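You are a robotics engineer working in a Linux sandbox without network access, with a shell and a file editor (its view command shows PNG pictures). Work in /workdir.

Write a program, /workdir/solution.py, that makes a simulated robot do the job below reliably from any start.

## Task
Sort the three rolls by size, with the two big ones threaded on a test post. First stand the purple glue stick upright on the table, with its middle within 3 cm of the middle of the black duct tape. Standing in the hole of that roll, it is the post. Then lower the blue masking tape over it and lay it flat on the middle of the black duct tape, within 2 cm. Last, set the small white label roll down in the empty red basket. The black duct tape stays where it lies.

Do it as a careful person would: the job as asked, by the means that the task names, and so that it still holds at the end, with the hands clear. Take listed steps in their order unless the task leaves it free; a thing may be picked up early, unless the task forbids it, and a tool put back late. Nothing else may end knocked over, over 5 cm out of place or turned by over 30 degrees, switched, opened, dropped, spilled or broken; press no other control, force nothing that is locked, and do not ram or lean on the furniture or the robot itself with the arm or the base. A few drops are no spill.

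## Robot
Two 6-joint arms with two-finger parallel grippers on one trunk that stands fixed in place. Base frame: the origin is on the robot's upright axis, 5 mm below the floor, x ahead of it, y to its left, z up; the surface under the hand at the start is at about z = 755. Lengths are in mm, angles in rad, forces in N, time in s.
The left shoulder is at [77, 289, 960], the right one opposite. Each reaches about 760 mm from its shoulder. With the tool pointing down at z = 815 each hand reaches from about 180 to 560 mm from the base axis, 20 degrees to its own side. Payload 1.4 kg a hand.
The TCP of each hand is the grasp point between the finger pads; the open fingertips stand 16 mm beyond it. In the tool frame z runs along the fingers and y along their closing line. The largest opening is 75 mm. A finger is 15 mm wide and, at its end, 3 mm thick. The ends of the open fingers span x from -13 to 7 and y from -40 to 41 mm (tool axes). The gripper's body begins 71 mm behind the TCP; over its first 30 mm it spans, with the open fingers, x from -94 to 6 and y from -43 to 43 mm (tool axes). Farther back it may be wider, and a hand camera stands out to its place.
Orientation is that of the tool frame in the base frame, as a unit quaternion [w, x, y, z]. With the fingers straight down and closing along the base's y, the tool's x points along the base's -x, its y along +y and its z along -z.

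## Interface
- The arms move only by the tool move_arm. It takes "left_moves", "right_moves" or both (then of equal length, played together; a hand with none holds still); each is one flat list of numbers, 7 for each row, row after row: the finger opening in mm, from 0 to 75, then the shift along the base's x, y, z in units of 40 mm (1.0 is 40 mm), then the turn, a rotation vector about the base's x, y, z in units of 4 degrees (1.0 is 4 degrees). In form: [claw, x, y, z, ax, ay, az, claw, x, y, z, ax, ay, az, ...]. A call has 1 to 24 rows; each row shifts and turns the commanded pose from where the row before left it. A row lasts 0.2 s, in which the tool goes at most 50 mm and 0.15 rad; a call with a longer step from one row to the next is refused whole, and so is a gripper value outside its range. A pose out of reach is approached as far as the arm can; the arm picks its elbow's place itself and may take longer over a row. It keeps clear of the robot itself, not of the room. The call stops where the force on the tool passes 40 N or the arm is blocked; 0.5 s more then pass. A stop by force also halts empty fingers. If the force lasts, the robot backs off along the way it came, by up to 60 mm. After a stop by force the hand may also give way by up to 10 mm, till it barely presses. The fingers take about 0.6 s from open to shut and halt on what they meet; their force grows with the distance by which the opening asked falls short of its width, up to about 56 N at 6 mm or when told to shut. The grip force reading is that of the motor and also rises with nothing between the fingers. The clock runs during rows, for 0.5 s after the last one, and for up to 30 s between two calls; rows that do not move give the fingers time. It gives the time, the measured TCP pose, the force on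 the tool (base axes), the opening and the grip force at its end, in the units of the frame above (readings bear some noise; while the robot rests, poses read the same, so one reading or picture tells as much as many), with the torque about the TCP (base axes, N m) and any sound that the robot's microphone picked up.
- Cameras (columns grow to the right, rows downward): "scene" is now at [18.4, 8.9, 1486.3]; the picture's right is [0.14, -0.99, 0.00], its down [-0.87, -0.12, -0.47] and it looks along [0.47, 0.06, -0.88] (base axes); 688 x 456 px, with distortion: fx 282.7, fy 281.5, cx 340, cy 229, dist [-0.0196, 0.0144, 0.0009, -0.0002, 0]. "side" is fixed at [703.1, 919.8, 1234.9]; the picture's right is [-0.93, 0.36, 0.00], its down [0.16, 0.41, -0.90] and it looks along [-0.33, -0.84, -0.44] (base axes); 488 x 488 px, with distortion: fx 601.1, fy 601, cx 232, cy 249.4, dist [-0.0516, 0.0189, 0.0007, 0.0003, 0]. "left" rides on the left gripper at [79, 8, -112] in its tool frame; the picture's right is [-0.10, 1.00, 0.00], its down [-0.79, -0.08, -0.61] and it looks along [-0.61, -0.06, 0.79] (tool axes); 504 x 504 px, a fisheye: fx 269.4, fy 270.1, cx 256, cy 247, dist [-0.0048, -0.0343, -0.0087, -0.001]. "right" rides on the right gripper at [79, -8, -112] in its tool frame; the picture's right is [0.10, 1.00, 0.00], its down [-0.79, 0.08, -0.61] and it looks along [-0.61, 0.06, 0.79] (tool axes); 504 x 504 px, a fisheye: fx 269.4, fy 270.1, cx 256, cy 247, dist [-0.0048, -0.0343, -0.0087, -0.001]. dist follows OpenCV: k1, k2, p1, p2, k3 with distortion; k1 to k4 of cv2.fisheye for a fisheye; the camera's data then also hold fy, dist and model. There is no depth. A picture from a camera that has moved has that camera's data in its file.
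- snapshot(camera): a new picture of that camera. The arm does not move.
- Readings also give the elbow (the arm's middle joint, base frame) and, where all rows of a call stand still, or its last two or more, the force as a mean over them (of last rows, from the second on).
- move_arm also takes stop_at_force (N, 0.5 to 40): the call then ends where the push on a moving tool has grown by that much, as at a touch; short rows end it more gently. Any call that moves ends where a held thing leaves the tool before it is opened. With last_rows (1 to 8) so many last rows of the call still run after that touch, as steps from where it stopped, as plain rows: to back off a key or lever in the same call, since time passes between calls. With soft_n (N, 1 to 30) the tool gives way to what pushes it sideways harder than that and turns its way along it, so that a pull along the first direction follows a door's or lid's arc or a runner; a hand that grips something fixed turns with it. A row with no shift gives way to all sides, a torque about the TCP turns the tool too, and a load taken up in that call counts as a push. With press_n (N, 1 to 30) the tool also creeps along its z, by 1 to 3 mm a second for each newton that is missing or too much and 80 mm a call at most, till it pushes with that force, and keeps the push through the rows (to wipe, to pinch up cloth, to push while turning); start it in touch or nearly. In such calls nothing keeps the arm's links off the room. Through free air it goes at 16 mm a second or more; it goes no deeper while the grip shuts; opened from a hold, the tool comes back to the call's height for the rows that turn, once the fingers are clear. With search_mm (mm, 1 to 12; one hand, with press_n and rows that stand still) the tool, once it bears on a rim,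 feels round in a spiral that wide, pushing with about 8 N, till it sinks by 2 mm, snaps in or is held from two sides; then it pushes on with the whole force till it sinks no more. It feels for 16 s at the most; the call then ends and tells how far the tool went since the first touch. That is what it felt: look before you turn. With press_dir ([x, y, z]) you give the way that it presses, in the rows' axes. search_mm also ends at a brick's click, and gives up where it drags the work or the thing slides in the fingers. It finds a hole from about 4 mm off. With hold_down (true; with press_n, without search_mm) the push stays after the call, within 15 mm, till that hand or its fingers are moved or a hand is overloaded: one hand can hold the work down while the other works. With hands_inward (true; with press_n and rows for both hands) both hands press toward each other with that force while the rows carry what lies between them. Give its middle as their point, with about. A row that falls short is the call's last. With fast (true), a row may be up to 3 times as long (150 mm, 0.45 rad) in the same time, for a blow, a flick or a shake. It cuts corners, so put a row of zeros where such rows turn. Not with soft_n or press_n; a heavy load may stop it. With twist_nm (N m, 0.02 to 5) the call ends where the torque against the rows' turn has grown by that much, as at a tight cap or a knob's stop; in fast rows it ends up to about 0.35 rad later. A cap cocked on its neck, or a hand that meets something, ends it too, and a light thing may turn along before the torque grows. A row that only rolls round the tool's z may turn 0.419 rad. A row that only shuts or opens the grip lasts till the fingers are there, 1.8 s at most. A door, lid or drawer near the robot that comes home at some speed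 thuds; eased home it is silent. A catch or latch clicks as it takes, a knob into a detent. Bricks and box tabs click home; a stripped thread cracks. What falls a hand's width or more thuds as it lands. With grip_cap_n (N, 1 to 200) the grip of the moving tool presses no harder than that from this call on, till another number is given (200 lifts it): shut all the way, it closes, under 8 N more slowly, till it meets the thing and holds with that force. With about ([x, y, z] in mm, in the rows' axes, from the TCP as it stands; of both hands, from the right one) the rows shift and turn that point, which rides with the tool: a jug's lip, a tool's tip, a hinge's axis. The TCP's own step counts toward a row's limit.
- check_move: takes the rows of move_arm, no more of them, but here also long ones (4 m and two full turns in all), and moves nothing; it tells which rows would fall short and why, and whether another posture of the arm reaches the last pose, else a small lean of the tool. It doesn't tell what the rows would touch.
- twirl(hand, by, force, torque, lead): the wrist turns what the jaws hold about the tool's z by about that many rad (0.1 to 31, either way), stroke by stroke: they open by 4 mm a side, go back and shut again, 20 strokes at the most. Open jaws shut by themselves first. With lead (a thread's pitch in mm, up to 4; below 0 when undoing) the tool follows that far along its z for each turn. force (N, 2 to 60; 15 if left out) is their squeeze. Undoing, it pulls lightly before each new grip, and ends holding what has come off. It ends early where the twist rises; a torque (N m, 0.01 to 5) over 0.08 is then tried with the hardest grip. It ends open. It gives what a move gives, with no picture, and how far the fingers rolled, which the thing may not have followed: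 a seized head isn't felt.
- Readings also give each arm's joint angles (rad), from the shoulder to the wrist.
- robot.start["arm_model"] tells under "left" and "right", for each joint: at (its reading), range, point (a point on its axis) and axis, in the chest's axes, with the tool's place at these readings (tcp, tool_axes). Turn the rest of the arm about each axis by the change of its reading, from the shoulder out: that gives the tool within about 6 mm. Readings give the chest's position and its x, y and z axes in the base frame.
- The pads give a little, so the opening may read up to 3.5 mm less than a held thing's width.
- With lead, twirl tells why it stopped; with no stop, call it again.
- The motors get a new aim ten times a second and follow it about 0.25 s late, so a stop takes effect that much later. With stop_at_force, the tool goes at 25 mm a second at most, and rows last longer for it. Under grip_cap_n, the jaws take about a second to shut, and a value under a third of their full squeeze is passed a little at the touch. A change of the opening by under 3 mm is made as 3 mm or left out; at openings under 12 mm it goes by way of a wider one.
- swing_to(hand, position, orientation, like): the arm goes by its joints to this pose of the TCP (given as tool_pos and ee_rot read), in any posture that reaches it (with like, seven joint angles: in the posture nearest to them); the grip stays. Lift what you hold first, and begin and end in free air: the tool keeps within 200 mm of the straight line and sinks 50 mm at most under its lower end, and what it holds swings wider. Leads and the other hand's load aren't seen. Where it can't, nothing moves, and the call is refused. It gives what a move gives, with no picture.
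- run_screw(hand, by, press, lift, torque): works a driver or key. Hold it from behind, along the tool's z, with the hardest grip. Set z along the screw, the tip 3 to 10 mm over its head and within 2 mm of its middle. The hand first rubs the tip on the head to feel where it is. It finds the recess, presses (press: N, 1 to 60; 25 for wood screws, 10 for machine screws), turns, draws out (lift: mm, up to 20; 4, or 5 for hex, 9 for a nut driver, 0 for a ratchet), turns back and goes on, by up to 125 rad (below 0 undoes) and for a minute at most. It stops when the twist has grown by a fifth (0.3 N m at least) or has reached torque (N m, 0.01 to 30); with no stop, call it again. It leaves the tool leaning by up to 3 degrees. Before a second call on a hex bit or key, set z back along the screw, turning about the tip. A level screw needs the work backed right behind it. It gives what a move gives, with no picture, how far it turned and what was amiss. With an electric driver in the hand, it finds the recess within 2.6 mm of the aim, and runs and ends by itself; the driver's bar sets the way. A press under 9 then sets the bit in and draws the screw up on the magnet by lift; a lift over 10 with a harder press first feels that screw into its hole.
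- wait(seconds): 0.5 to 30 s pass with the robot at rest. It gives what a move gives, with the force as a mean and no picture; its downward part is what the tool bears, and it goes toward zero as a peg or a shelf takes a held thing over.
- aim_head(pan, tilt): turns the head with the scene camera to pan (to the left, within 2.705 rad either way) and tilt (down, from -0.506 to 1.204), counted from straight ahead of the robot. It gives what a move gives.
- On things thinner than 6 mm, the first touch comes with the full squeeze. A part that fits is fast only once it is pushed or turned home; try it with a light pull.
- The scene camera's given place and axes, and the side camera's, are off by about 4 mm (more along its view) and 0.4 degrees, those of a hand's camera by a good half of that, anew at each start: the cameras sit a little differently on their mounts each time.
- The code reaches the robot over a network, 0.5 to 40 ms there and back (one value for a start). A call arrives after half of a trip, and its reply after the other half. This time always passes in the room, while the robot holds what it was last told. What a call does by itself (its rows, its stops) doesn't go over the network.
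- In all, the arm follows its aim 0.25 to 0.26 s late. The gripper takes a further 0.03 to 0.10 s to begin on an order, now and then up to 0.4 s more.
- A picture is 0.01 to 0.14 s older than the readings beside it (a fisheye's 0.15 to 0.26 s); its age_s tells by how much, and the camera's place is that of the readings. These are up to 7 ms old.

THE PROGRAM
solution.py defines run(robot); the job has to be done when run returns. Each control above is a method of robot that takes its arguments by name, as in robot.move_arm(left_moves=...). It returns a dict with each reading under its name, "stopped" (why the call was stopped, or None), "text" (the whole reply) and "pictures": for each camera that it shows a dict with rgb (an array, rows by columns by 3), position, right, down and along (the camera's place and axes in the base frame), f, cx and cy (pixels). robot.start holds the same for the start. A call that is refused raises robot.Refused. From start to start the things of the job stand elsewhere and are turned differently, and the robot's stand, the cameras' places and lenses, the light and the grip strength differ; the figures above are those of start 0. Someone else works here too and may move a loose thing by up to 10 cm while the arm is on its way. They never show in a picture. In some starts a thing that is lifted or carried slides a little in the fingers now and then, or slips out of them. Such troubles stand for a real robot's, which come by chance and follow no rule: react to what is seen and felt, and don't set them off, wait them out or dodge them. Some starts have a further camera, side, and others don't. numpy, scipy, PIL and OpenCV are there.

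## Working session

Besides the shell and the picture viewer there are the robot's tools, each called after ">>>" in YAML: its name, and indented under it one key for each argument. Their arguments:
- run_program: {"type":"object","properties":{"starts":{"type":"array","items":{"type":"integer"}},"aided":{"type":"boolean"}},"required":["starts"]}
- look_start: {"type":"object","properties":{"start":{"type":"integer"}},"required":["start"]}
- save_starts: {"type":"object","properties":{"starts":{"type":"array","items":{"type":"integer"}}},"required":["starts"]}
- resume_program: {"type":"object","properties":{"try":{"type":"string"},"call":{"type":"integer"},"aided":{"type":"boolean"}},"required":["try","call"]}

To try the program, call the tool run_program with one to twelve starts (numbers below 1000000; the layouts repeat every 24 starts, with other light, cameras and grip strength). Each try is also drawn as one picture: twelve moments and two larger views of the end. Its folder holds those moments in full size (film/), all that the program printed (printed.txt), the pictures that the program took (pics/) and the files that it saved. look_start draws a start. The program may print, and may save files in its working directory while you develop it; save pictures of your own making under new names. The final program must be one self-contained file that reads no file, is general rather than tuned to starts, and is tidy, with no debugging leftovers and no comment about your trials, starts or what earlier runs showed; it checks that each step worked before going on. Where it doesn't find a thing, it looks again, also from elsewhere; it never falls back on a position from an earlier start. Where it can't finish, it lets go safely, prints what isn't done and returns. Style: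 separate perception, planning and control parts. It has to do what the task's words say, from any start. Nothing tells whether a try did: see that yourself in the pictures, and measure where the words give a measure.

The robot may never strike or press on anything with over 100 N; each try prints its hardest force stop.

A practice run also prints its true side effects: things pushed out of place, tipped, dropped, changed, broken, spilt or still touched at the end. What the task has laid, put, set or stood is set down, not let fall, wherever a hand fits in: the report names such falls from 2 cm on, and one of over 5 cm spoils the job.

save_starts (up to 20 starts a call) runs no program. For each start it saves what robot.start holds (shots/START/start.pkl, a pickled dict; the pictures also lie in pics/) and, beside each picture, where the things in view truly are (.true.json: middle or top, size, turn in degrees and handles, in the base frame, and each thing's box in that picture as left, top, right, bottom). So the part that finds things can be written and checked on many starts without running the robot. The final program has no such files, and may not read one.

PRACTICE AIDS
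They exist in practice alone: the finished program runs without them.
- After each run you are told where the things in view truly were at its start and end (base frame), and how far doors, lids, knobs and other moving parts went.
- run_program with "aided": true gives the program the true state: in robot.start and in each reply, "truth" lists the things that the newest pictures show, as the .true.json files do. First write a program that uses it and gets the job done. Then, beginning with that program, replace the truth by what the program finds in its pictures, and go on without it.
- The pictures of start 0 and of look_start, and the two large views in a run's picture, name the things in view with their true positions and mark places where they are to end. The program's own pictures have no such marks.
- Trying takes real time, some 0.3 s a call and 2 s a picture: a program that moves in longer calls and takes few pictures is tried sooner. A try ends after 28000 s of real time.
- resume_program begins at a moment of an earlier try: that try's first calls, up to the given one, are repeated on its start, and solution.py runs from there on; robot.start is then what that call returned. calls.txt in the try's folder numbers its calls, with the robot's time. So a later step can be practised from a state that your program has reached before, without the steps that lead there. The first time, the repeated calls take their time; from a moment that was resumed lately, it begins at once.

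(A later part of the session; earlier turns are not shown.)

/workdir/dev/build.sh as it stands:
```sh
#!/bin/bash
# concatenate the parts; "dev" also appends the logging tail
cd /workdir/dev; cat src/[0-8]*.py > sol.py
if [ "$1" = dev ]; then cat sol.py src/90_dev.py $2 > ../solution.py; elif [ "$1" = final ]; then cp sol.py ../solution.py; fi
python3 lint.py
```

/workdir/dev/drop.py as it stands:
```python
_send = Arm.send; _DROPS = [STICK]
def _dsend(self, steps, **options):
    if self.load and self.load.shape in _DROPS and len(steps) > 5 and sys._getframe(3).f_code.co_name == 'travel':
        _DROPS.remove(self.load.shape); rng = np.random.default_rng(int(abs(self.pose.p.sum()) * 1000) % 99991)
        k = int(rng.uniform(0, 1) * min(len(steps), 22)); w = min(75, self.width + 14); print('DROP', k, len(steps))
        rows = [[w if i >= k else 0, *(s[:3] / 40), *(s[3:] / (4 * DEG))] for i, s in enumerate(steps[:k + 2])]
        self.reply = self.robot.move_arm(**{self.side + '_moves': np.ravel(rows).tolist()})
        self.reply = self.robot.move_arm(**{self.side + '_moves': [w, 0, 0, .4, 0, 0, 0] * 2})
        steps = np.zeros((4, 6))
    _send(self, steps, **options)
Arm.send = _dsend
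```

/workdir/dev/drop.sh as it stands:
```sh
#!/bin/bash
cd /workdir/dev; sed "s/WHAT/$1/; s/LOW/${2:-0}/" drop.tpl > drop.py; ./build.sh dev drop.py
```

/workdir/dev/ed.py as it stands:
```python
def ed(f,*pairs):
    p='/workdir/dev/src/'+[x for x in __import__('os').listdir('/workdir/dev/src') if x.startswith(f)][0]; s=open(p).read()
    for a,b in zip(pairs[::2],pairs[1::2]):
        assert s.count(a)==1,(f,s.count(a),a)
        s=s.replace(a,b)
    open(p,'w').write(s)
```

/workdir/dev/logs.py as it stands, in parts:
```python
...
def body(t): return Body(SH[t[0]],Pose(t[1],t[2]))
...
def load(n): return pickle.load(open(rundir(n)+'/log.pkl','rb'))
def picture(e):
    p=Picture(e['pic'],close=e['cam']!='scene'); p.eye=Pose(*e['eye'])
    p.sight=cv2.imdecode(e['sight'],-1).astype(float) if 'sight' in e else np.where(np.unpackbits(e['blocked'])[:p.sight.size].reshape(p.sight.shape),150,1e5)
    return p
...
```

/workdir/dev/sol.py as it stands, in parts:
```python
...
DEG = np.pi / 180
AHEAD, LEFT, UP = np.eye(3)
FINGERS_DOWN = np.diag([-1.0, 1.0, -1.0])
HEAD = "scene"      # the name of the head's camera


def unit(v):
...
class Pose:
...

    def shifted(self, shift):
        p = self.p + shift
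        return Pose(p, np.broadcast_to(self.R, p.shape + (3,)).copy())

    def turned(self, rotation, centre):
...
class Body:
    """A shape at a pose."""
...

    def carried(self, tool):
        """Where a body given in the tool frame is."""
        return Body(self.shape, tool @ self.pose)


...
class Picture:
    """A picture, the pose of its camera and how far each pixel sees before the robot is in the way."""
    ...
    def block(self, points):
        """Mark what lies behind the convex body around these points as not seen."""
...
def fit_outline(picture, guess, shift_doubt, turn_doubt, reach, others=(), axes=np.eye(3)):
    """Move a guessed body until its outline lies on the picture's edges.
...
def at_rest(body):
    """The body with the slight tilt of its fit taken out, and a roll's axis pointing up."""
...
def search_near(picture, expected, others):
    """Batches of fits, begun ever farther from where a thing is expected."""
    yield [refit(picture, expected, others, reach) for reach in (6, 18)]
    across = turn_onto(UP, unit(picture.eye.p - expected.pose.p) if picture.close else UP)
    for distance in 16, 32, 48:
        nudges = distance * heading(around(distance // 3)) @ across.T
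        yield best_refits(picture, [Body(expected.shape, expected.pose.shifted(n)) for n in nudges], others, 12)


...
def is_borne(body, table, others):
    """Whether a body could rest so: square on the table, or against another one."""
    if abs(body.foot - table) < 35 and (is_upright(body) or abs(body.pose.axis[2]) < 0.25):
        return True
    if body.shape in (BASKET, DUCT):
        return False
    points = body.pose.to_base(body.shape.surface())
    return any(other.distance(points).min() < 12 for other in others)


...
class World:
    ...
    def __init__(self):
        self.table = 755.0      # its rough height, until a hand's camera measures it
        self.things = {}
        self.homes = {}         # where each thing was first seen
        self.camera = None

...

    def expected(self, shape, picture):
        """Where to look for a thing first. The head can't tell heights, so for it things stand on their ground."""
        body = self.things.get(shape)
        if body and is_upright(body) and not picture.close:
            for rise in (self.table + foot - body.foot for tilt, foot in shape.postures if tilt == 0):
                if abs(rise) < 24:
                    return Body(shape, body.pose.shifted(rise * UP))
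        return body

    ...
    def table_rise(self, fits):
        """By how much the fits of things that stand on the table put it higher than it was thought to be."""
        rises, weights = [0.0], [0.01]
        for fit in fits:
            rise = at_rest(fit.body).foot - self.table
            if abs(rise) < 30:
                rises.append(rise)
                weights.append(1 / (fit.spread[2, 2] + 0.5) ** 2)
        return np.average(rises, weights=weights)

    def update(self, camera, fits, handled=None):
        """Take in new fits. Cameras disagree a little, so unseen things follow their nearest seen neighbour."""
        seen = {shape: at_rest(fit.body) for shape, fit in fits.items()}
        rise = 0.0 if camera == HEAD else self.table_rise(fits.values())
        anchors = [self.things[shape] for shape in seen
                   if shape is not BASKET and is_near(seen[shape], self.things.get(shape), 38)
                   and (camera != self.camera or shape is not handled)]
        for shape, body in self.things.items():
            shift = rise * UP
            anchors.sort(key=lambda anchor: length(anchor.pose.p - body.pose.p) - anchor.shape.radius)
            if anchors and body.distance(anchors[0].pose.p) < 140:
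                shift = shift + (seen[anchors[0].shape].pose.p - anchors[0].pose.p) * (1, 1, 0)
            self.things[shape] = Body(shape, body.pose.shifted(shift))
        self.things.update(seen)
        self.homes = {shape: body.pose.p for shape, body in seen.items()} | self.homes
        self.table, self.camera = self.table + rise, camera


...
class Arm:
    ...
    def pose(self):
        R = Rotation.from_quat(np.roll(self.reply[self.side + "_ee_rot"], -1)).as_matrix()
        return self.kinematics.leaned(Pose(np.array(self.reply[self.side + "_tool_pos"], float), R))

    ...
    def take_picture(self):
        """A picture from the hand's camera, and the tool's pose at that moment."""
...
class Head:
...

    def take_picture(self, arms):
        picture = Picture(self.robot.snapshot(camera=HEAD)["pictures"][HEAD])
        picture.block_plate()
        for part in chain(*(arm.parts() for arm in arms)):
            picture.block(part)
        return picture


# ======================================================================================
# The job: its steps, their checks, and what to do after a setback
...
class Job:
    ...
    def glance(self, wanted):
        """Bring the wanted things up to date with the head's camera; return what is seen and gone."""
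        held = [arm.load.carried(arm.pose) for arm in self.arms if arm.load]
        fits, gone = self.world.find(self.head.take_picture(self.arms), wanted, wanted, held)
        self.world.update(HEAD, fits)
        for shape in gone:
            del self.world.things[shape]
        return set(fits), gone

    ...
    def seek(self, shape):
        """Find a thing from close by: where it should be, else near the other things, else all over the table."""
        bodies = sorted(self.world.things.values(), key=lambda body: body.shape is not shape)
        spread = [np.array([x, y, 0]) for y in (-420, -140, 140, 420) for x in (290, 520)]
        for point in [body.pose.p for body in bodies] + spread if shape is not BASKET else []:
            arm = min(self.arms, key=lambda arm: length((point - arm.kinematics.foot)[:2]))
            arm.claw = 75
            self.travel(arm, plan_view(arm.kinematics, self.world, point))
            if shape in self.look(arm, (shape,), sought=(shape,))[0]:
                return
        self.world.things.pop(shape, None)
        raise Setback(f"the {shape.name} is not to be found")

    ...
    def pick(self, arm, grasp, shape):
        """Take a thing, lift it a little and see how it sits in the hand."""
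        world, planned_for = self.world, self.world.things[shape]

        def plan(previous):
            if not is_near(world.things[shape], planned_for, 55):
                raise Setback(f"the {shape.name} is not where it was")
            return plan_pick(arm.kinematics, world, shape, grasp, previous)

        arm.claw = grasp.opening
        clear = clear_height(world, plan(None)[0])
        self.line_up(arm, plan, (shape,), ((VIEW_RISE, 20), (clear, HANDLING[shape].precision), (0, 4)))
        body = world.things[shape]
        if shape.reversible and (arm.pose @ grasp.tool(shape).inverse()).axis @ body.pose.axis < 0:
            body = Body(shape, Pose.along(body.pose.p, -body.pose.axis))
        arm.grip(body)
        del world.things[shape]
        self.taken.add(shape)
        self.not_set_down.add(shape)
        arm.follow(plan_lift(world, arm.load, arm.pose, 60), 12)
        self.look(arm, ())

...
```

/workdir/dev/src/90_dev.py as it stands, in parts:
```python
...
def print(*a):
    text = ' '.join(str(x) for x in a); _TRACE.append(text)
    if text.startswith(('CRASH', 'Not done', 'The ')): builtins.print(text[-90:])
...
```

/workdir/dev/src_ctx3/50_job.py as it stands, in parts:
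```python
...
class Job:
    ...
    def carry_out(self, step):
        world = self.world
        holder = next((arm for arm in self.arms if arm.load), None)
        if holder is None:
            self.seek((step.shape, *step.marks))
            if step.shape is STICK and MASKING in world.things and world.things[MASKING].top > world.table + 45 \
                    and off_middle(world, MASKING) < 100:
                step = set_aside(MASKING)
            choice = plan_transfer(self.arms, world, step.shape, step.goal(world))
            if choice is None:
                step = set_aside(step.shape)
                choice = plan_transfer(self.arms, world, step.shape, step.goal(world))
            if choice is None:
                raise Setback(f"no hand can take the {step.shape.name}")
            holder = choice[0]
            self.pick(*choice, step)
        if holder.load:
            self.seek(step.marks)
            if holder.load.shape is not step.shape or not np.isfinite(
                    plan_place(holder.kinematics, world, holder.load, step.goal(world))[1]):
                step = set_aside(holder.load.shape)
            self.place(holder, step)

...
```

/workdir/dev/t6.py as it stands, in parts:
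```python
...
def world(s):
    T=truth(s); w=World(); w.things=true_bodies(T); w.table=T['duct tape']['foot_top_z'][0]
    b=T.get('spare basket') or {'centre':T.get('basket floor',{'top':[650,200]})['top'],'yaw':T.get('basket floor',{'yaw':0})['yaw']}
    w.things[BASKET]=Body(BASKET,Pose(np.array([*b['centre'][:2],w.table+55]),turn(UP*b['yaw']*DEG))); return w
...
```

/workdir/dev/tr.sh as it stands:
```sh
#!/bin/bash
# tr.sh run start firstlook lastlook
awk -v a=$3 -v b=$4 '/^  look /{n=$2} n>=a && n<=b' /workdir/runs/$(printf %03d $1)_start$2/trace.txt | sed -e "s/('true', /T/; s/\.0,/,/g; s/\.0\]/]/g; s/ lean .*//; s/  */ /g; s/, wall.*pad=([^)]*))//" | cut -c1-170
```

View /workdir/dev/a.png

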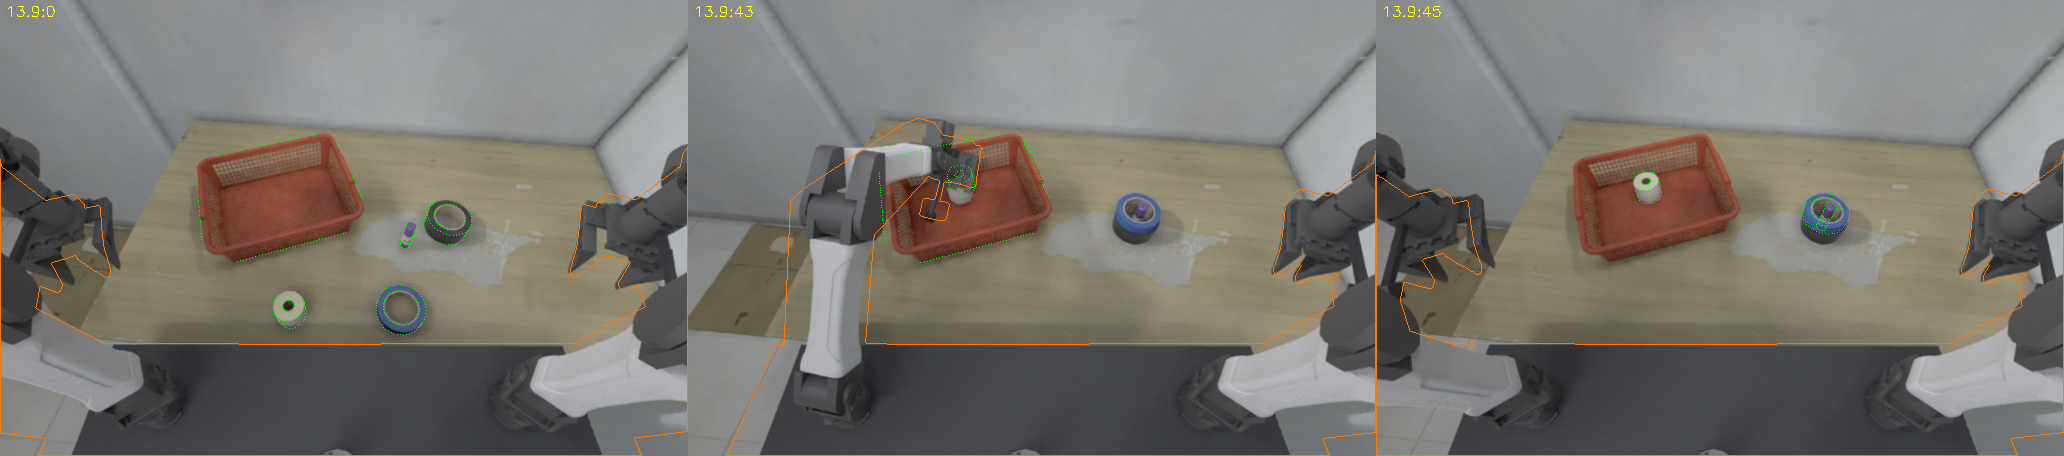

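```bash
cd /workdir/dev && ./tr.sh 13 9 34 45 | grep -v "^ [lr] travel\|park"; python logs.py 13.9:38 13.9:39 13.9:40 13.9:42 13.9:44
```

```text
 look 34 call 117 scene table 749.4 0.1s UNSEEN ['duct tape']
 basket [566.5 162.0 805.6] ax [-0.3 -0.1] q0.82 s1.00 
 maskin [513.6 -286.6 809.8] ax [-0.0 0] q0.99 s1.00 T[513, -293, 808], 0)
 label [263.5 114.3 777.3] ax [-0.0 0] q0.89 s1.00 T[260, 111, 776], 0)
 glue s [507.0 -290.2 797.8] ax [-0.0 -0] q0.88 s0.75 T[507, -296, 790], 0)
PICK left label p36 l34 o75
 l line_up call 118 to [262.3 119.0 859.7] by [10.1 -331.7 -129.1] err [0.5 -0.1 3.5] [-0.2 -0.1 0.9] F [1.3, 1, 2.6] w 75.0
 l settle call 119 to [262.3 119.0 859.7] by [-0.5 0.1 -3.5] err [-1.1 -0.4 -0.3] [0.0 0.1 -0.2] F [-0.5, 2.1, 2.1] w 75.0
 look 35 call 120 left table 749.4 0.8s 
 label [313.1 101.9 800.1] ax [-7.7 3.9] q0.87 s0.93 T[309, 128, 776], 0)
 l line_up call 121 to [303.9 110.5 875.5] by [42.7 -8.1 16.1] err [-1.5 -0.8 -0.5] [-0.3 0.1 -0.6] F [-4.2, 0.1, 0.5] w 75.0
 l settle call 122 to [303.9 110.5 875.5] by [1.5 0.8 0.5] err [-0.3 -1.1 0.6] [-0.5 -0.2 -0.4] F [0.4, 0, 1.9] w 75.0
 look 36 call 123 left table 765.0 0.0s 
 label [305.5 110.1 797.7] ax [-0.4 0.3] q0.88 s1.00 T[309, 128, 776], 0)
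 l settle call 124 to [303.8 115.0 852.7] by [0.2 5.6 -23.4] err [1.2 -0.4 0.9] [0.1 0.3 0.3] F [-0.9, -0.6, 1.6] w 75.0
 l settle call 125 to [304.2 114.9 853] by [-0.8 0.3 -0.6] err [-1.0 0.6 -1.8] [0.1 0.3 0.3] F [0.5, -1.5, 1.9] w 75.0
 look 37 call 126 left table 769.7 0.0s 
 label [304.5 111.3 797.2] ax [-0.0 -0.1] q0.84 s1.00 T[309, 128, 776], 0)
 l settle call 127 to [303.3 115.9 804.7] by [0.1 0.4 -46.5] err [2.2 0.7 1.6] [-0.1 -0.5 0] F [-1.6, -0.4, 3] w 75.0
 look 38 call 128 left table 769.2 0.1s 
 label [305.1 110.7 796.4] ax [0.2 -0.3] q0.79 s1.00 T[309, 128, 776], 0)
GRIP left
 l new call 130 to [304.1 115.6 864.5] by [0.0 0.0 58.9] err [-5.8 5.0 -10.3] [1.2 1.6 0.1] F [-0.2, -0.8, -3.4] w 67.3
 in hand [0.9 -0.3 10.2] [-34.0 0.2 -46.1] change 0.6 mm 0.1 deg
 look 39 call 131 left table 768.4 0.0s 
 label [299.6 115.4 845.5] ax [1.5 -1.2] q0.79 s1.00 held T[303, 133, 824], 2)
PLACE ('left', 'set the label roll in the basket', 67.3, 34.4)
 l line_up call 132 to [620.2 182.0 952.3] by [321.9 61.4 98.1] err [0.8 -4.2 4.2] [5.7 1.0 -1.3] F [-10.2, 2, -4.3] w 67.3
 l settle call 133 to [620.2 182.0 952.3] by [-0.8 4.2 -4.2] err [-0.2 1.0 -12.5] [1.2 2.1 1.6] F [8.6, -1.7, 0] w 67.3
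 in hand [0.9 -0.3 10.2] [-34.2 0.1 -46] change 0.1 mm 0.2 deg
 look 40 call 134 left table 768.4 0.0s UNSEEN ['basket']
 label [624.9 181.9 930.6] ax [2.3 -1.4] q0.90 s1.00 held T[612, 185, 903], 4)
 look 41 call 135 scene table 768.4 0.6s 
 basket [554.6 164.3 823.1] ax [0.1 0] q0.57 s0.73 T[563, 162, 808], 0)
 label [624.8 181.7 930.8] ax [2.3 -1.4] q0.90 s1.00 held T[612, 185, 903], 4)
 l settle call 136 to [623.0 189.0 820.9] by [3.0 6.0 -118.9] err [0.6 -1.2 17.2] [-1.3 -1.8 0.8] F [0.1, -0.9, 1] w 67.3
 l settle call 137 to [623.2 188.6 826.1] by [-0.4 0.8 -12] err [-4.3 1.4 -8] [-0.1 0.7 -0.4] F [-7.4, 0.9, -1.3] w 67.3
 in hand [0.9 -0.2 10.2] [-34.2 0.1 -46] change 0.0 mm 0.0 deg
 look 42 call 138 left table 768.4 0.0s UNSEEN ['basket']
 label [624.2 188.5 809.2] ax [0.6 0] q0.89 s1.00 held T[614, 193, 783], 1)
 look 43 call 139 scene table 768.4 0.7s 
 basket [553.2 168.6 823.2] ax [0.0 0] q0.64 s0.64 T[563, 162, 808], 0)
 label [623.9 188.4 809.3] ax [0.7 0.1] q0.89 s1.00 held T[614, 193, 783], 1)
 l touch_down call 140 to [619.9 191.2 815.6] by [1.0 1.2 -2.5] err [0.7 -0.7 2.4] [-0.0 -0.0 -0] F [-6.4, 0, -0.5] w 67.3
 l touch_down call 141 to [620.9 191.2 815.5] by [0.3 0.7 -2.5] err [-0.9 -0.2 0] [0.1 0.1 0.1] F [-5.1, 0.2, 0] w 67.3
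 l touch_down call 142 to [620.4 191.6 813] by [0.4 0.6 -2.5] err [1.0 0.5 2.4] [-0.0 -0.1 -0] F [-6.1, -0.1, -0.1] w 67.3
 l touch_down call 143 to [621.4 192.1 812.9] by [0.0 0.0 -2.5] err [1.3 -0.4 2.6] [-0.2 -0.4 -0] F [-5.1, 0, 1.3] w 67.3
 l touch_down call 144 to [622.6 191.8 813] by [-0.1 0.1 -2.5] err [0.9 -0.1 2.2] [-0.0 -0.1 -0] F [-4.8, 0, 0.4] w 67.3
 l touch_down call 145 to [623.1 192.0 812.7] by [-0.4 0.3 -2.5] err [1.5 -0.2 2.7] [-0.1 -0.4 0] F [-5, 0.3, 2.1] w 67.3
RELEASE left
 l rise call 147 to [626.1 191.3 891.1] by [0.0 0.0 75] err [-0.6 0.9 -18] [0.4 1.0 0] F [-0.4, -0.5, -2.5] w 75.0
 look 44 call 148 left table 768.4 0.1s UNSEEN ['basket']
 label [631.3 189.7 807.9] ax [-0.3 1.2] q0.99 s1.00 T[620, 194, 780], 0)
 l rise call 149 to [625.5 192.2 911.8] by [0.0 0.0 38.7] err [0.5 -0.2 0] [0.0 -0.0 -0] F [0.6, -0.8, -2.6] w 75.0
 l survey call 150 to [250.0 450.0 990] by [-376.0 258.0 78.2] err [2.6 0.4 11.8] [-1.8 -2.3 -1.3] F [3.8, 2.1, 1.7] w 75.0
 look 45 call 151 scene table 779.8 1.6s GONE ['basket'] UNSEEN ['basket', 'duct tape']
 maskin [501.2 -279.8 825.6] ax [0.0 -0] q1.00 s0.88 T[513, -293, 808], 0)
 label [600.5 189.9 806.9] ax [0.1 0] q1.00 s0.75 T[620, 194, 780], 0)
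 glue s [486.8 -277.7 828.2] ax [0.0 0] q0.78 s0.75 T[507, -296, 790], 0)
```

View /workdir/dev/a.png

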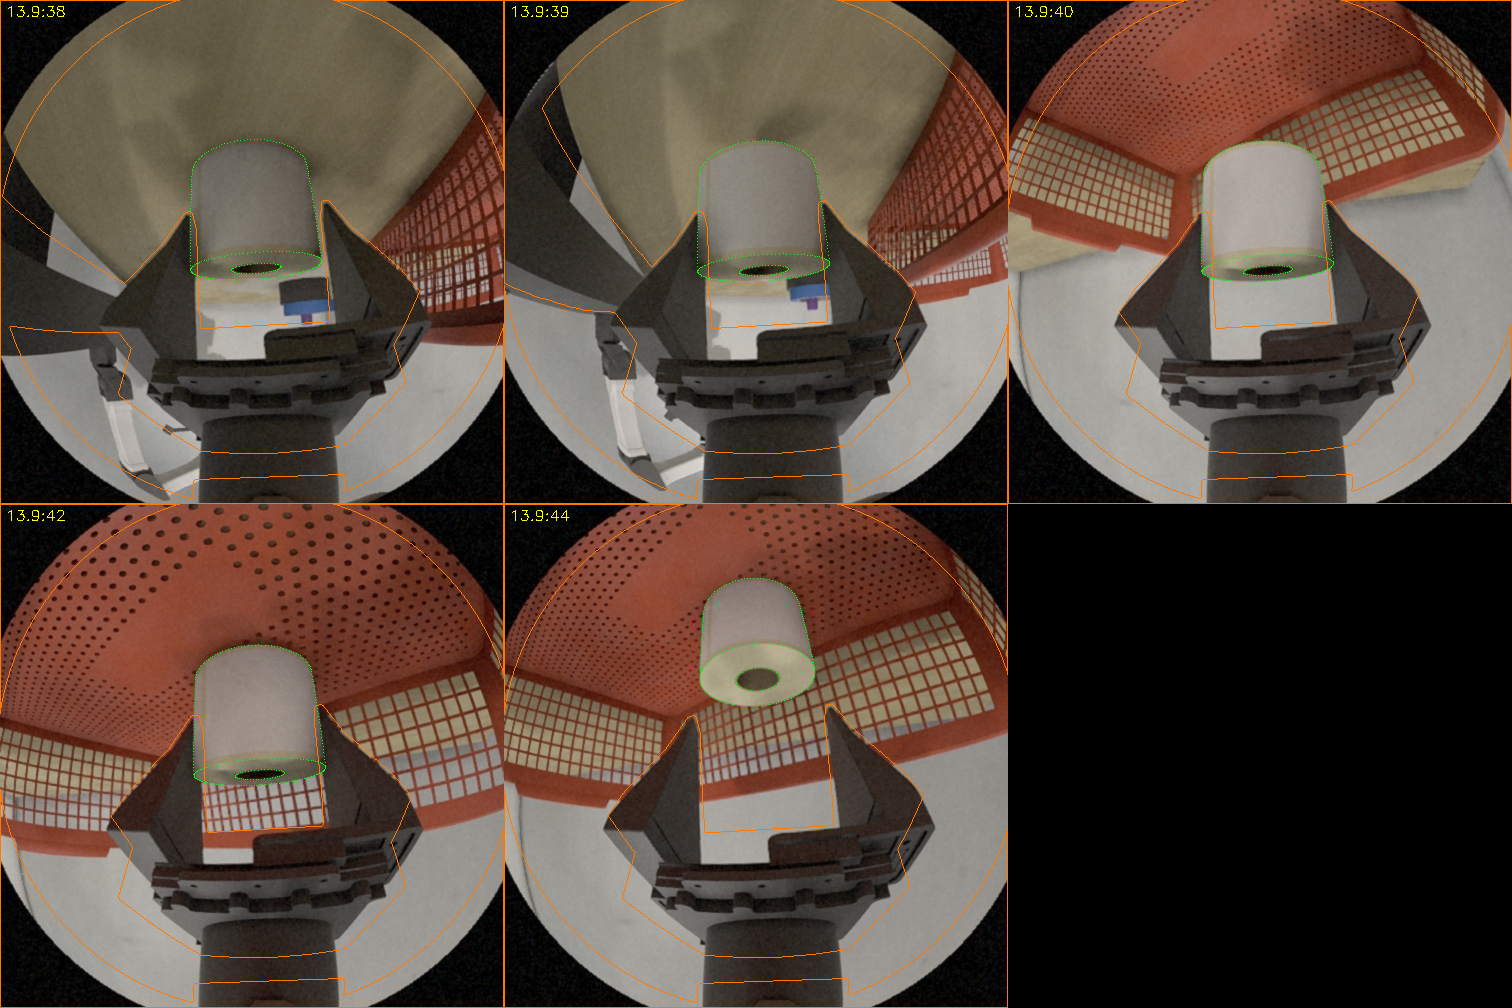

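```bash
cd /workdir/dev && cat > t11.py <<'E'
from logs import *
seen=set()
for d in sorted(glob.glob('/workdir/runs/0*'),reverse=True):
    s=d.split('start')[1]
    if s in seen: continue
    try: L=pickle.load(open(d+'/log.pkl','rb'))
    except Exception: continue
    T=None; off={}
    for e in L:
        tb={t['name']:t for t in e.get('truth') or [] if 'centre' in t}
        if 'duct tape' in tb: T=tb['duct tape']['centre'][2]-24
        for f in e['fits']:
            k=[n for n in tb if n.endswith(f[0])]
            if k and e['cam']!='scene' and f[3]>.8 and f[0]!='glue stick' and f[0]!='basket': off.setdefault(e['cam'],[]).append(f[1]-np.array(tb[k[0]]['centre']))
    if T is None: continue
    seen.add(s)
    # head's own idea of the table, from the basket's size
    e=L[0]; p=picture(e); hs=[]
    for f in e['fits']:
        b=body(f); g=fit_outline(p,at_rest(b),(40,40,15),(.5*DEG,.5*DEG,20*DEG),10,[body(o) for o in e['fits'] if o is not f]); hs.append('%s %+.0f(%.0f) q%.2f>%.2f'%(f[0][:4],at_rest(g.body).foot-T,g.spread[2,2]**.5,f[3],g.quality))
    print(d[-11:],'T',T,*['%s z %+.0f..%+.0f'%(c[0],min(o[2] for o in v),max(o[2] for o in v)) for c,v in sorted(off.items())],'|',*hs[:3])
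E
python t11.py
```

```text
/013_start9 T 748.0 l z +21..+28 r z -3..+7 | bask +6(2) q0.83>0.86 mask +2(4) q0.99>0.99 labe +1(7) q0.87>0.89
/013_start8 T 744.0 l z +1..+3 r z -6..+2 | bask +5(2) q0.82>0.76 mask +3(5) q1.00>1.00 labe +2(7) q0.99>0.99
/013_start7 T 749.0 l z +10..+16 r z +0..+14 | bask +19(2) q0.91>0.89 mask +10(5) q1.00>1.00 labe +5(9) q0.92>0.94
/013_start5 T 754.0 l z -14..-7 r z -11..+1 | bask +0(2) q0.91>0.88 mask +0(5) q1.00>1.00 labe -6(7) q0.82>0.82
/013_start2 T 743.0 l z +1..+6 r z -7..+4 | bask +12(2) q0.85>0.85 mask +6(4) q1.00>1.00 labe +2(6) q0.90>0.92
013_start14 T 758.0 l z -1..+13 r z -2..+4 | bask +4(1) q0.98>0.98 mask +10(5) q0.99>0.99 labe +2(7) q0.90>0.87
013_start13 T 754.0 l z +5..+9 r z +8..+19 | bask +11(2) q0.90>0.89 mask +8(4) q1.00>1.00 labe -2(7) q0.96>0.97
/013_start1 T 757.0 l z -3..+3 r z -7..-2 | bask +11(2) q0.90>0.90 mask +14(4) q1.00>1.00 labe +4(7) q0.95>0.96
/012_start6 T 741.0 l z -7..-3 r z -9..-1 | bask +6(2) q0.91>0.85 mask +1(3) q0.98>0.99 labe +1(7) q0.82>0.89
/012_start4 T 759.0 l z -3..+14 r z -1..+3 | bask -5(2) q0.90>0.90 mask -4(4) q0.99>0.99 labe -8(7) q0.94>0.94
/012_start3 T 746.0 l z +1..+6 r z -2..+15 | bask +9(2) q0.91>0.90 mask +12(5) q1.00>1.00 labe +6(8) q0.85>0.87
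012_start11 T 752.0 l z +0..+1 r z +0..+5 | bask +11(2) q0.90>0.91 mask +15(5) q1.00>1.00 labe +7(8) q0.93>0.96
012_start10 T 741.0 l z -5..+5 | bask +10(2) q0.90>0.91 mask +14(4) q0.99>0.99 labe +6(7) q0.96>1.00
/011_start0 T 755.0 l z -1..+3 r z -4..+6 | bask +2(2) q0.89>0.89 mask +9(5) q0.98>0.98 labe -0(7) q0.96>0.96
009_start26 T 747.0 l z +0..+5 r z -4..+1 | bask +13(2) q0.88>0.90 mask +6(4) q1.00>1.00 labe +2(7) q0.91>0.92
009_start25 T 753.0 r z -6..-2 | bask +1(2) q0.89>0.89 mask +7(5) q0.99>0.99 labe -2(7) q0.95>0.95
009_start24 T 748.0 l z -1..+2 r z -6..+14 | bask +1(1) q0.94>0.93 mask +7(4) q0.98>0.98 labe +1(6) q0.97>0.96
009_start19 T 752.0 l z -4..+1 r z -7..+4 | bask +2(2) q0.89>0.89 mask +5(5) q0.99>0.99 labe -1(7) q0.89>0.91
009_start18 T 741.0 l z +1..+6 r z -1..+4 | bask -1(2) q0.85>0.87 mask +2(6) q1.00>1.00 labe -1(6) q0.82>0.87
008_start17 T 743.0 l z +7..+8 r z -6..+16 | bask +8(2) q0.92>0.91 mask +12(4) q0.98>0.98 labe +5(7) q0.98>0.98
008_start16 T 753.0 l z -9..-7 r z -2..+6 | bask -8(2) q0.94>0.93 mask +0(5) q1.00>1.00 labe -7(7) q0.93>0.92
008_start15 T 748.0 l z +3..+4 r z -2..+1 | bask +1(2) q0.91>0.90 mask +5(4) q1.00>1.00 labe +4(7) q0.80>0.79
008_start12 T 743.0 l z -2..+5 r z -5..+9 | bask +4(2) q0.90>0.91 mask +8(4) q1.00>1.00 labe +5(6) q0.94>0.97
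```

```bash
cd /workdir/dev && python - <<'E'
from ed import ed
ed('00','''HEAD = "scene"      # the name of the head's camera
''','''HEAD = "scene"          # the name of the head's camera
ROUGH_TABLE = 755.0     # the table's height, until a hand's camera measures it
''',
'''    def carried(self, tool):''','''    def shifted(self, shift):
        return Body(self.shape, self.pose.shifted(shift))

    def carried(self, tool):''')
ed('20','[Body(expected.shape, expected.pose.shifted(n)) for n in nudges]','[expected.shifted(nudge) for nudge in nudges]',
'abs(body.foot - table) < 35 and','abs(body.foot - table) < 40 and',
'''        self.table = 755.0      # its rough height, until a hand's camera measures it
''','''        self.table = ROUGH_TABLE
        self.tables = {}        # its height as each hand has measured it; the arms read heights differently
''',
'''    def expected(self, shape, picture):''','''    def suit(self, camera):
        """Raise or lower everything to where a hand's camera last saw the table."""
        rise = self.tables.get(camera, ROUGH_TABLE) - self.table
        self.things = {shape: body.shifted(rise * UP) for shape, body in self.things.items()}
        self.table += rise

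    def expected(self, shape, picture):''',
'return Body(shape, body.pose.shifted(rise * UP))','return body.shifted(rise * UP)',
'''            if abs(rise) < 30:
''','''            if abs(rise) < 40 and self.things.get(fit.body.shape, fit.body).foot < self.table + 24:
''',
'self.things[shape] = Body(shape, body.pose.shifted(shift))','self.things[shape] = body.shifted(shift)',
'''        self.table, self.camera = self.table + rise, camera
''','''        self.table = self.tables[camera] = self.table + rise
        self.camera = camera
''')
ed('40','''    def take_picture(self, arms):
        picture = Picture(self.robot.snapshot(camera=HEAD)["pictures"][HEAD])
''','''    def take_picture(self, arms, table):
        """A picture from the head, raised along with the table: it has no measure of heights of its own."""
        picture = Picture(self.robot.snapshot(camera=HEAD)["pictures"][HEAD])
''','''            picture.block(part)
        return picture

''','''            picture.block(part)
        picture.eye = picture.eye.shifted((table - ROUGH_TABLE) * UP)
        return picture

''')
ed('50','self.head.take_picture(self.arms)','self.head.take_picture(self.arms, self.world.table)',
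'''            arm.claw = 75
''','''            arm.claw = 75
            self.world.suit(arm.side)
''',
'''        world, planned_for = self.world, self.world.things[shape]
''','''        world = self.world
        world.suit(arm.side)
        planned_for = world.things[shape]
''')
E
./build.sh; ./tr.sh 13 2 17 27 | grep -v "travel\|park"
```

```text
 look 17 call 61 right table 744.4 0.1s 
 glue s [445.5 -37.2 752.9] ax [29.9 -48.8] q0.97 s1.00 T[434, -31, 756], 90)
 duct t [592.1 -198.5 771] ax [-1.8 0.8] q0.98 s0.88 T[573, -206, 767], 0)
PICK right glue p65 l68 o46
 r line_up call 62 to [455.1 -56.4 835.9] by [18.8 -20.9 -83.6] err [-2.0 1.0 -0.7] [1.7 -1.6 -0.2] F [-8.6, -2.1, 0.7] w 47.4
 r settle call 63 to [455.1 -56.4 835.9] by [2.0 -1.0 0.7] err [0.2 0.8 1.2] [0.7 0.0 -0.4] F [-8.1, -2.5, 1.2] w 47.4
 look 18 call 64 right table 742.2 0.1s 
 maskin [313.7 -153.6 756.6] ax [0.1 -1.6] q0.99 s1.00 T[311, -148, 756], 0)
 glue s [434.8 -37.3 759.6] ax [27.7 -49.9] q0.98 s1.00 T[434, -31, 756], 90)
 r settle call 65 to [446.7 -59.8 799.5] by [-8.6 -4.2 -37.6] err [1.7 -0.9 0.6] [-0.6 -0.6 0.2] F [0.2, -0.3, 1.9] w 47.4
 look 19 call 66 right table 745.1 0.1s 
 maskin [314.5 -154.0 756.1] ax [-0.5 -1.2] q0.99 s1.00 T[311, -148, 756], 0)
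 glue s [435.8 -37.8 758.4] ax [27.8 -50] q0.91 s1.00 T[434, -31, 756], 90)
 r settle call 67 to [447.2 -59.4 766] by [-1.2 1.3 -34.1] err [1.4 1.3 0.4] [0.2 0.1 0] F [-1.5, -1.6, 3] w 47.4
 look 20 call 68 right table 745.0 0.1s 
 maskin [313.9 -154.1 757.7] ax [-0.0 -0.4] q0.99 s0.74 T[311, -148, 756], 0)
 glue s [435.0 -37.8 758.4] ax [27.8 -50] q0.82 s1.00 T[434, -31, 756], 90)
GRIP right
 r new call 70 to [448.7 -59.0 823.9] by [0.0 0.0 58.9] err [-5.9 -1.7 -14.8] [-0.4 1.5 -0] F [0.9, 0.9, -1.9] w 24.1
 in hand [18.6 -0.5 17.6] [-51.4 0.0 -25.3] change 1.3 mm 0.3 deg
 look 21 call 71 right table 745.1 0.0s 
 maskin [314.0 -154.1 759.9] ax [-0.1 -0.2] q0.99 s1.00 T[311, -148, 756], 0)
 glue s [430.1 -39.5 802.5] ax [27.5 -50.2] q0.73 s1.00 held T[429, -32, 799], 90)
PLACE ('right', 'stand the glue stick in the duct tape', 24.1, 21.2)
 r line_up call 73 to [581.9 -198.8 897.6] by [139.1 -138.1 88.5] err [1.1 2.1 13.9] [-2.5 2.0 0.8] F [0.5, -1, 2] w 24.1
 r settle call 74 to [581.9 -198.8 897.6] by [-1.1 -2.1 -13.9] err [1.0 -0.4 -0.7] [-0.6 -0.3 0.2] F [0, 0.2, 3.5] w 24.1
 in hand [18.6 -0.5 17.7] [-51.4 -0.2 -25.3] change 0.1 mm 0.3 deg
 look 22 call 75 right table 747.8 0.2s 
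 duct t [578.2 -220.5 762] ax [-0.1 4.8] q1.00 s0.66 T[573, -206, 767], 0)
 glue s [590.5 -197.9 872.6] ax [-0.1 0.4] q0.56 s1.00 held T[585, -193, 872], 5)
 r settle call 76 to [570.6 -215.0 886.1] by [-12.3 -15.8 -10.8] err [-1.8 1.8 -9.1] [0.5 1.1 -0.2] F [5.6, 1.9, -2.4] w 24.1
 in hand [18.5 -0.5 17.8] [-51.4 -0.3 -25.2] change 0.1 mm 0.1 deg
 look 23 call 77 right table 737.1 0.1s 
 duct t [576.8 -213.5 760.9] ax [0.1 2] q0.97 s0.81 T[573, -206, 767], 0)
 glue s [575.9 -211.9 852.2] ax [1.2 -0.6] q0.57 s1.00 held T[570, -208, 851], 3)
 r settle call 78 to [569.3 -211.7 821.9] by [0.5 1.5 -55.1] err [2.3 -4.9 8.1] [0.2 -0.9 -0.5] F [-2.9, -0.6, 3.8] w 24.1
 r settle call 79 to [570.0 -213.2 824.3] by [-1.6 3.4 -5.7] err [-0.6 -0.4 0.6] [-0.1 -0.3 0.1] F [-4.4, -0.7, 3.1] w 24.1
 look 24 call 80 right table 736.9 0.1s 
 duct t [575.9 -206.2 760.1] ax [0.4 0.5] q0.87 s0.87 T[573, -206, 767], 0)
 glue s [577.2 -212.5 800.4] ax [-0.2 0.2] NOFIT held T[572, -213, 800], 3)
 r settle call 81 to [568.5 -207.2 821.2] by [-0.9 6.4 -3.7] err [-2.0 1.3 -2.3] [-0.3 0.2 0.4] F [-3.4, -2.7, 4.3] w 24.1
 look 25 call 82 right table 736.2 0.1s 
 duct t [576.9 -205.5 760.7] ax [0.1 0.1] q0.84 s0.87 T[573, -206, 767], 0)
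 glue s [574.1 -205.0 794.4] ax [0.4 0.4] NOFIT held T[569, -205, 794], 2)
 r touch_down call 83 to [567.2 -206.1 816.4] by [0.7 -0.2 -2.5] err [-0.1 0.1 -1.1] [-0.2 0.4 -0.1] F [-3.1, -1.4, 1.8] w 24.1
 r touch_down call 84 to [567.5 -206.2 812.8] by [0.4 -0.2 -2.5] err [-1.5 -0.3 -1.2] [-0.1 0.4 0] F [-2.3, -0.9, 1.1] w 24.1
 r touch_down call 85 to [567.0 -206.6 809.1] by [1.0 -0.1 -2.5] err [1.3 0.2 1.9] [0.1 -0.3 0.1] F [-3.4, -0.6, 1.2] w 24.1
 r touch_down call 86 to [568.3 -206.4 808.5] by [0.0 0.0 -2.5] err [0.9 0.4 2.5] [0.1 -0.5 -0] F [-1.8, -0.7, 2.4] w 24.1
RELEASE right
 r rise call 88 to [570.0 -206.1 885.9] by [0.0 0.0 75] err [-0.7 0.0 -11.2] [-0.1 0.8 0] F [2.3, -0.4, -4.5] w 47.7
 look 26 call 89 right table 736.7 0.1s 
 glue s [572.3 -206.5 788.3] ax [2.9 0.7] q0.77 s0.81 T[573, -205, 785], 0)
 duct t [576.9 -206.7 762.1] ax [-0.1 -0] q0.96 s0.79 T[573, -206, 767], 0)
 r survey call 90 to [250.0 -450.0 990] by [-319.3 -243.9 115.3] err [1.2 2.5 5.3] [0.6 -1.0 1.9] F [-1.4, 2.9, -3.1] w 47.7
 look 27 call 91 scene table 738.6 0.1s 
 basket [714.2 190.0 797.5] ax [-1.1 -0.3] q0.82 s1.00 
 maskin [315.8 -149.8 752.6] ax [-0.2 0.1] q1.00 s1.00 T[311, -148, 756], 0)
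 label [321.6 210.4 766.8] ax [-0.1 -0.1] q0.92 s1.00 T[317, 210, 771], 0)
 glue s [583.0 -206.5 787.1] ax [-0.0 -0] q0.75 s0.96 T[573, -205, 785], 0)
 duct t [581.6 -208.2 763.1] ax [-0.2 0.1] q0.95 s0.96 T[573, -206, 767], 0)
PICK right masking p20 l18 o46
 r line_up call 92 to [335.6 -192.6 836.4] by [84.4 254.9 -158.9] err [2.8 -2.5 7] [0.3 -0.3 -0.8] F [-0.1, 0.7, 3.1] w 44.8
 r settle call 93 to [335.6 -192.6 836.4] by [-2.8 2.5 -7] err [-0.5 1.0 -0.1] [0.1 0.1 0.1] F [1, -1.1, 2.6] w 44.8
```

```bash
cd /workdir/dev && ls ../runs/013_start2; python sumr.py 13 | cut -c1-420; ./tr.sh 13 2 4 16 | grep -v "travel\|park\|settle" | cut -c1-120 | head -70
```

```text
calls.txt
film
film.png
log.pkl
moves.pkl
pics
printed.txt
solution.py
trace.txt
13.1 | glue@0:r,p30l70o60 G DROP 3 10@5 <glue stick slipped out of fingers.@5> SEEK glue@7 | glue@8:l,p110l48o35 G aside R SEEK glue@16 | glue@17:l,p65l68o46 G NOFIT R | mask@25:r,p10l18o46 G R | labe@34:l,p28l44o75 G NOFIT R <The job is done.> <calls 165 looks 46 cpu 13>
13.2 | glue@0:r,p30l70o60 G DROP 9 10@5 <glue stick slipped out of fingers.@5> SEEK glue@7 | glue@8:r,p90l85o46 G aside R SEEK glue@16 | glue@17:r,p65l68o46 G NOFITx2 R | mask@27:r,p20l18o46 G R | labe@36:l,p36l44o75 G NOFIT R <The job is done.> <calls 156 looks 47 cpu 13>
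13.5 | glue@0:r,p10l70o60 G DROP 7 10@4 <glue stick slipped out of fingers.@4> SEEK glue@6 | glue@7:r,p65l85o46 G NOFITx2 R | mask@16:r,p10l18o46 G R | labe@25:l,p44l34o75 G NOFIT <label roll slipped out of fingers.@29> SEEK labe@31 | labe@32:l,p44l34o75 G R <The job is done.> <calls 141 looks 43 cpu 14>
13.7 | glue@0:r,p40l70o60 G slid(16.8,3.4) DROP 1 12@4 <glue stick slipped out of fingers.@4> SEEK glue@6 | glue@7:r,p65l68o46 G NOFIT R | mask@18:r,p10l18o46 G R | labe@28:l,p28l44o75 G NOFIT R <The job is done.> <calls 142 looks 40 cpu 11>
13.8 | glue@0:r,p30l70o60 G DROP 11 1@4 <glue stick slipped out of fingers.@4> SEEK glue@6 | glue@7:r,p-20l85o46 <there is no room or reach for right hand.@18> SEEK glue@19 | glue@20:r,p-20l85o46 <there is no room or reach for right hand.@34> SEEK glue@35 | glue@36:r,p-38l85o46 G R gone:glue@43r | mask@44:r,p10l18o46 G R | labe@53:l,p44l34o75 G R <The job is done.> <calls 197 looks 64 cpu 25>
13.9 | glue@0:r,p10l70o60 G DROP 2 10@4 <glue stick slipped out of fingers.@4> SEEK glue@6 | glue@7:r,p110l48o46 G aside R SEEK glue@15 | glue@16:r,p65l85o46 gone:labe@17r G NOFIT R | mask@26:r,p10l18o46 G R | labe@34:l,p36l34o75 G R gone:bask@45s SEEK bask@48 <basket is not to be found.@48> SEEK bask@52 <basket is not to be found.@52> SEEK bask@56 <basket is not to be found.@56> SEEK bask@60 <basket is not to be fou
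13.13 | glue@0:r,p40l70o60 G DROP 11 1@7 <glue stick slipped out of fingers.@7> SEEK glue@9 | glue@10:r,p38l85o46 G R | mask@24:r,p20l18o46 G R | labe@35:l,p20l34o75 G NOFIT R <The job is done.> <calls 152 looks 46 cpu 12>
13.14 | glue@0:r,p20l70o60 G DROP 9 12@5 <glue stick slipped out of fingers.@5> SEEK glue@7 | glue@8:l,p65l68o46 G NOFIT R | mask@16:r,p0l18o46 G R | labe@25:l,p0l34o75 gone:labe@26l <label roll is not where it was.@26> | labe@27:l,p44l34o75 G R <The job is done.> <calls 128 looks 39 cpu 15>
 look 4 call 14 right table 739.4 0.1s 
 glue s [542.5 -74.4 790.2] ax [-0.3 -0.7] q0.78 s1.00 T[539, -71, 785], 0)
 duct t [587.6 -204.8 765] ax [-0.1 -0] q0.98 s0.72 T[577, -203, 767], 0)
GRIP right
 r new call 16 to [535.7 -78.8 864.6] by [0.0 0.0 58.9] err [-3.5 -2.8 -13.3] [-0.6 1.4 0.1] F [-0.1, 1.9, -2] w 24.1
 in hand [0.4 0.1 17.4] [-27.8 -0.1 -50.1] change 0.4 mm 0.2 deg
 look 5 call 17 right table 741.3 0.1s 
 duct t [588.0 -203.8 765.5] ax [-0.1 -0.2] q0.99 s0.86 T[577, -203, 767], 0)
 glue s [538.7 -77.7 835.8] ax [1.3 0.6] q0.68 s0.99 held T[535, -75, 830], 2)
PLACE ('right', 'stand the glue stick in the duct tape', 24.1, 21.7)
DROP 9 10
 r line_up call 20 to [580.1 -206.1 881.7] by [47.9 -124.5 30.4] err [4.8 3.4 47.1] [0.4 -1.5 0.2] F [-1.2, 0.3, 0] w 0.
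Setback: the glue stick slipped out of the fingers.
 r survey call 21 to [250.0 -450.0 990] by [-334.9 -247.3 61.2] err [2.4 -2.7 -2.8] [-0.3 -0.1 -0] F [3.7, -2.1, 1.5] w 
 look 6 call 22 scene table 741.7 1.2s 
 basket [712.7 189.6 799.1] ax [-0.9 -0.4] q0.83 s1.00 
 maskin [314.7 -149.3 755.2] ax [-0.1 0] q1.00 s1.00 T[311, -148, 756], 0)
 label [320.3 209.6 769.7] ax [-0.1 -0.1] q0.96 s1.00 T[317, 210, 771], 0)
 glue s [595.0 -198.8 784.1] ax [41.5 22.2] q0.93 s0.90 T[585, -200, 781], 48)
 duct t [582.6 -205.1 765.8] ax [-0.2 0.1] q0.96 s0.91 T[576, -204, 767], 0)
 look 7 call 23 scene table 741.7 0.1s 
 basket [712.9 189.5 799] ax [-1.0 -0.3] q0.83 s1.00 
 maskin [314.7 -149.3 755.2] ax [-0.1 0] q1.00 s1.00 T[311, -148, 756], 0)
 label [320.3 209.5 769.7] ax [-0.1 -0.1] q0.96 s1.00 T[317, 210, 771], 0)
 glue s [595.2 -198.9 783.9] ax [40.9 22.3] q0.92 s0.92 T[585, -200, 781], 48)
 duct t [582.4 -205.1 765.8] ax [-0.3 0.1] q0.96 s0.91 T[576, -204, 767], 0)
SEEK glue stick
 r seek call 24 to [531.5 -210.9 911.7] by [279.1 241.8 -75.5] err [-5.9 -2.6 4.8] [0.2 0.7 0.2] F [-6, -1.5, -0.6] w 74
 look 8 call 25 right table 741.7 0.1s 
 glue s [591.1 -192.7 779.7] ax [36.7 26.3] q0.95 s0.91 T[585, -200, 781], 48)
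 duct t [577.1 -200.6 763.8] ax [0.0 -0.1] q0.96 s0.90 T[576, -204, 767], 0)
PICK right glue p90 l85 o46
 r line_up call 26 to [609.5 -179.6 885.1] by [83.9 33.9 -31.4] err [0.8 3.9 -1.8] [-0.3 -0.3 -0.3] F [-8.1, -1.1, -1] w
 look 9 call 28 right table 739.8 0.1s 
 glue s [596.5 -200.6 780.6] ax [34.2 25.7] q0.84 s0.94 T[585, -200, 781], 48)
 duct t [583.1 -209.7 764.6] ax [-0.9 0.3] q0.99 s0.72 T[576, -204, 767], 0)
 look 10 call 31 right table 740.3 0.1s 
 glue s [594.1 -200.1 780.2] ax [35.0 26.2] q0.79 s0.92 T[585, -200, 781], 48)
 duct t [580.6 -209.4 763.7] ax [-0.3 0.3] q0.93 s0.87 T[576, -204, 767], 0)
 look 11 call 34 right table 739.7 0.2s 
 glue s [590.4 -200.1 782.8] ax [36.2 27.9] q0.73 s0.80 T[585, -200, 781], 48)
 duct t [579.4 -206.4 763.6] ax [0.1 0.1] q0.95 s0.88 T[576, -204, 767], 0)
GRIP right
 r new call 36 to [611.4 -189.0 869.2] by [0.0 0.0 58.9] err [-5.4 -1.3 -20.1] [-0.3 2.1 0] F [0.1, -0.6, -3.1] w 24.4
 in hand [40.5 0.6 5] [-57.0 -0.2 5.4] change 5.9 mm 2.8 deg
 look 12 call 37 right table 741.2 0.1s 
 duct t [577.0 -208.4 765.6] ax [-0.2 -0.2] q0.91 s0.88 T[573, -206, 767], 0)
 glue s [582.1 -206.9 820.1] ax [39.0 28.4] q0.77 s1.00 held T[575, -207, 817], 53)
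PLACE ('right', 'set the glue stick on a free place', 24.4, 21.4)
 r line_up call 39 to [459.4 -71.8 822.7] by [-146.6 118.5 -26.4] err [7.2 1.9 20.2] [0.8 -0.3 1.1] F [-1.7, -1.1, -0.1]
 in hand [40.5 0.3 4.9] [-57.1 -0.4 5.2] change 0.3 mm 0.3 deg
 look 13 call 41 right table 741.8 0.0s 
 maskin [309.1 -155.4 760.1] ax [2.5 -1.4] q1.00 s0.95 T[311, -148, 756], 0)
 glue s [438.0 -38.1 812.6] ax [28.1 -49.9] q0.83 s1.00 held T[442, -31, 807], 82)
 in hand [40.5 0.3 4.9] [-57.1 -0.7 5.2] change 0.1 mm 0.2 deg
 look 14 call 43 right table 745.1 0.0s 
 maskin [312.4 -157.9 757] ax [1.1 -0.8] q0.99 s0.73 T[311, -148, 756], 0)
 glue s [440.2 -34.9 772.7] ax [27.9 -50.1] q0.82 s1.00 held T[443, -27, 768], 83)
 r touch_down call 44 to [459.9 -69.8 778.9] by [-0.0 -0.2 -2.5] err [-1.3 -0.4 -1.3] [-0.1 0.2 -0] F [2.8, 1.8, 0.9] w 
 r touch_down call 45 to [458.6 -70.3 775.1] by [0.0 -0.1 -2.5] err [0.3 0.1 0.2] [-0.1 -0.1 0] F [-0.8, -0.8, 1.9] w 24
 r touch_down call 46 to [458.9 -70.2 772.8] by [0.0 0.0 -2.5] err [0.3 0.5 0.8] [0.1 -0.1 0] F [-0.6, -0.6, 1.9] w 24.4
 r touch_down call 47 to [459.2 -69.9 771.1] by [0.0 -0.2 -2.5] err [0.2 0.4 1.5] [0.2 -0.1 0] F [0.2, 0, 1.9] w 24.4
 r touch_down call 48 to [459.4 -69.8 770.1] by [0.0 -0.3 -2.5] err [0.4 0.5 0.6] [0.0 -0.2 0] F [-1.2, -0.2, 2.2] w 24.
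 r touch_down call 49 to [459.8 -69.7 768.2] by [-0.0 -0.4 -2.5] err [0.5 0.3 0] [0.2 0.0 0] F [0.3, 0.5, 3.2] w 24.4
 r touch_down call 50 to [460.2 -69.8 765.7] by [-0.1 -0.4 -2.5] err [0.2 0.6 0.3] [0.0 -0.0 0] F [0.2, 1.1, 2.4] w 24.4
 r touch_down call 51 to [460.3 -69.7 763.5] by [-0.1 -0.5 -2.5] err [0.2 0.2 0.4] [0.2 -0.3 0] F [-0.3, 1.6, 2.4] w 24.
 r touch_down call 52 to [460.4 -69.8 761.4] by [-0.1 -0.3 -2.5] err [0.2 0.3 1.5] [-0.0 0.2 -0] F [-0.2, -1, 2.2] w 24.
 r touch_down call 53 to [460.4 -69.9 760.4] by [-0.2 -0.4 -2.5] err [0.3 0.2 2.3] [-0.0 0.0 -0] F [-1.2, 0.8, 4.7] w 24
RELEASE right
 r rise call 55 to [460.8 -69.4 837] by [0.0 0.0 75] err [-7.9 -4.2 -22.5] [-1.1 2.1 0] F [-1, -1.2, -1.7] w 48.5
```

```bash
cd /workdir/dev && ./drop.sh MASKING 0.35
```

```text
(no output)
```

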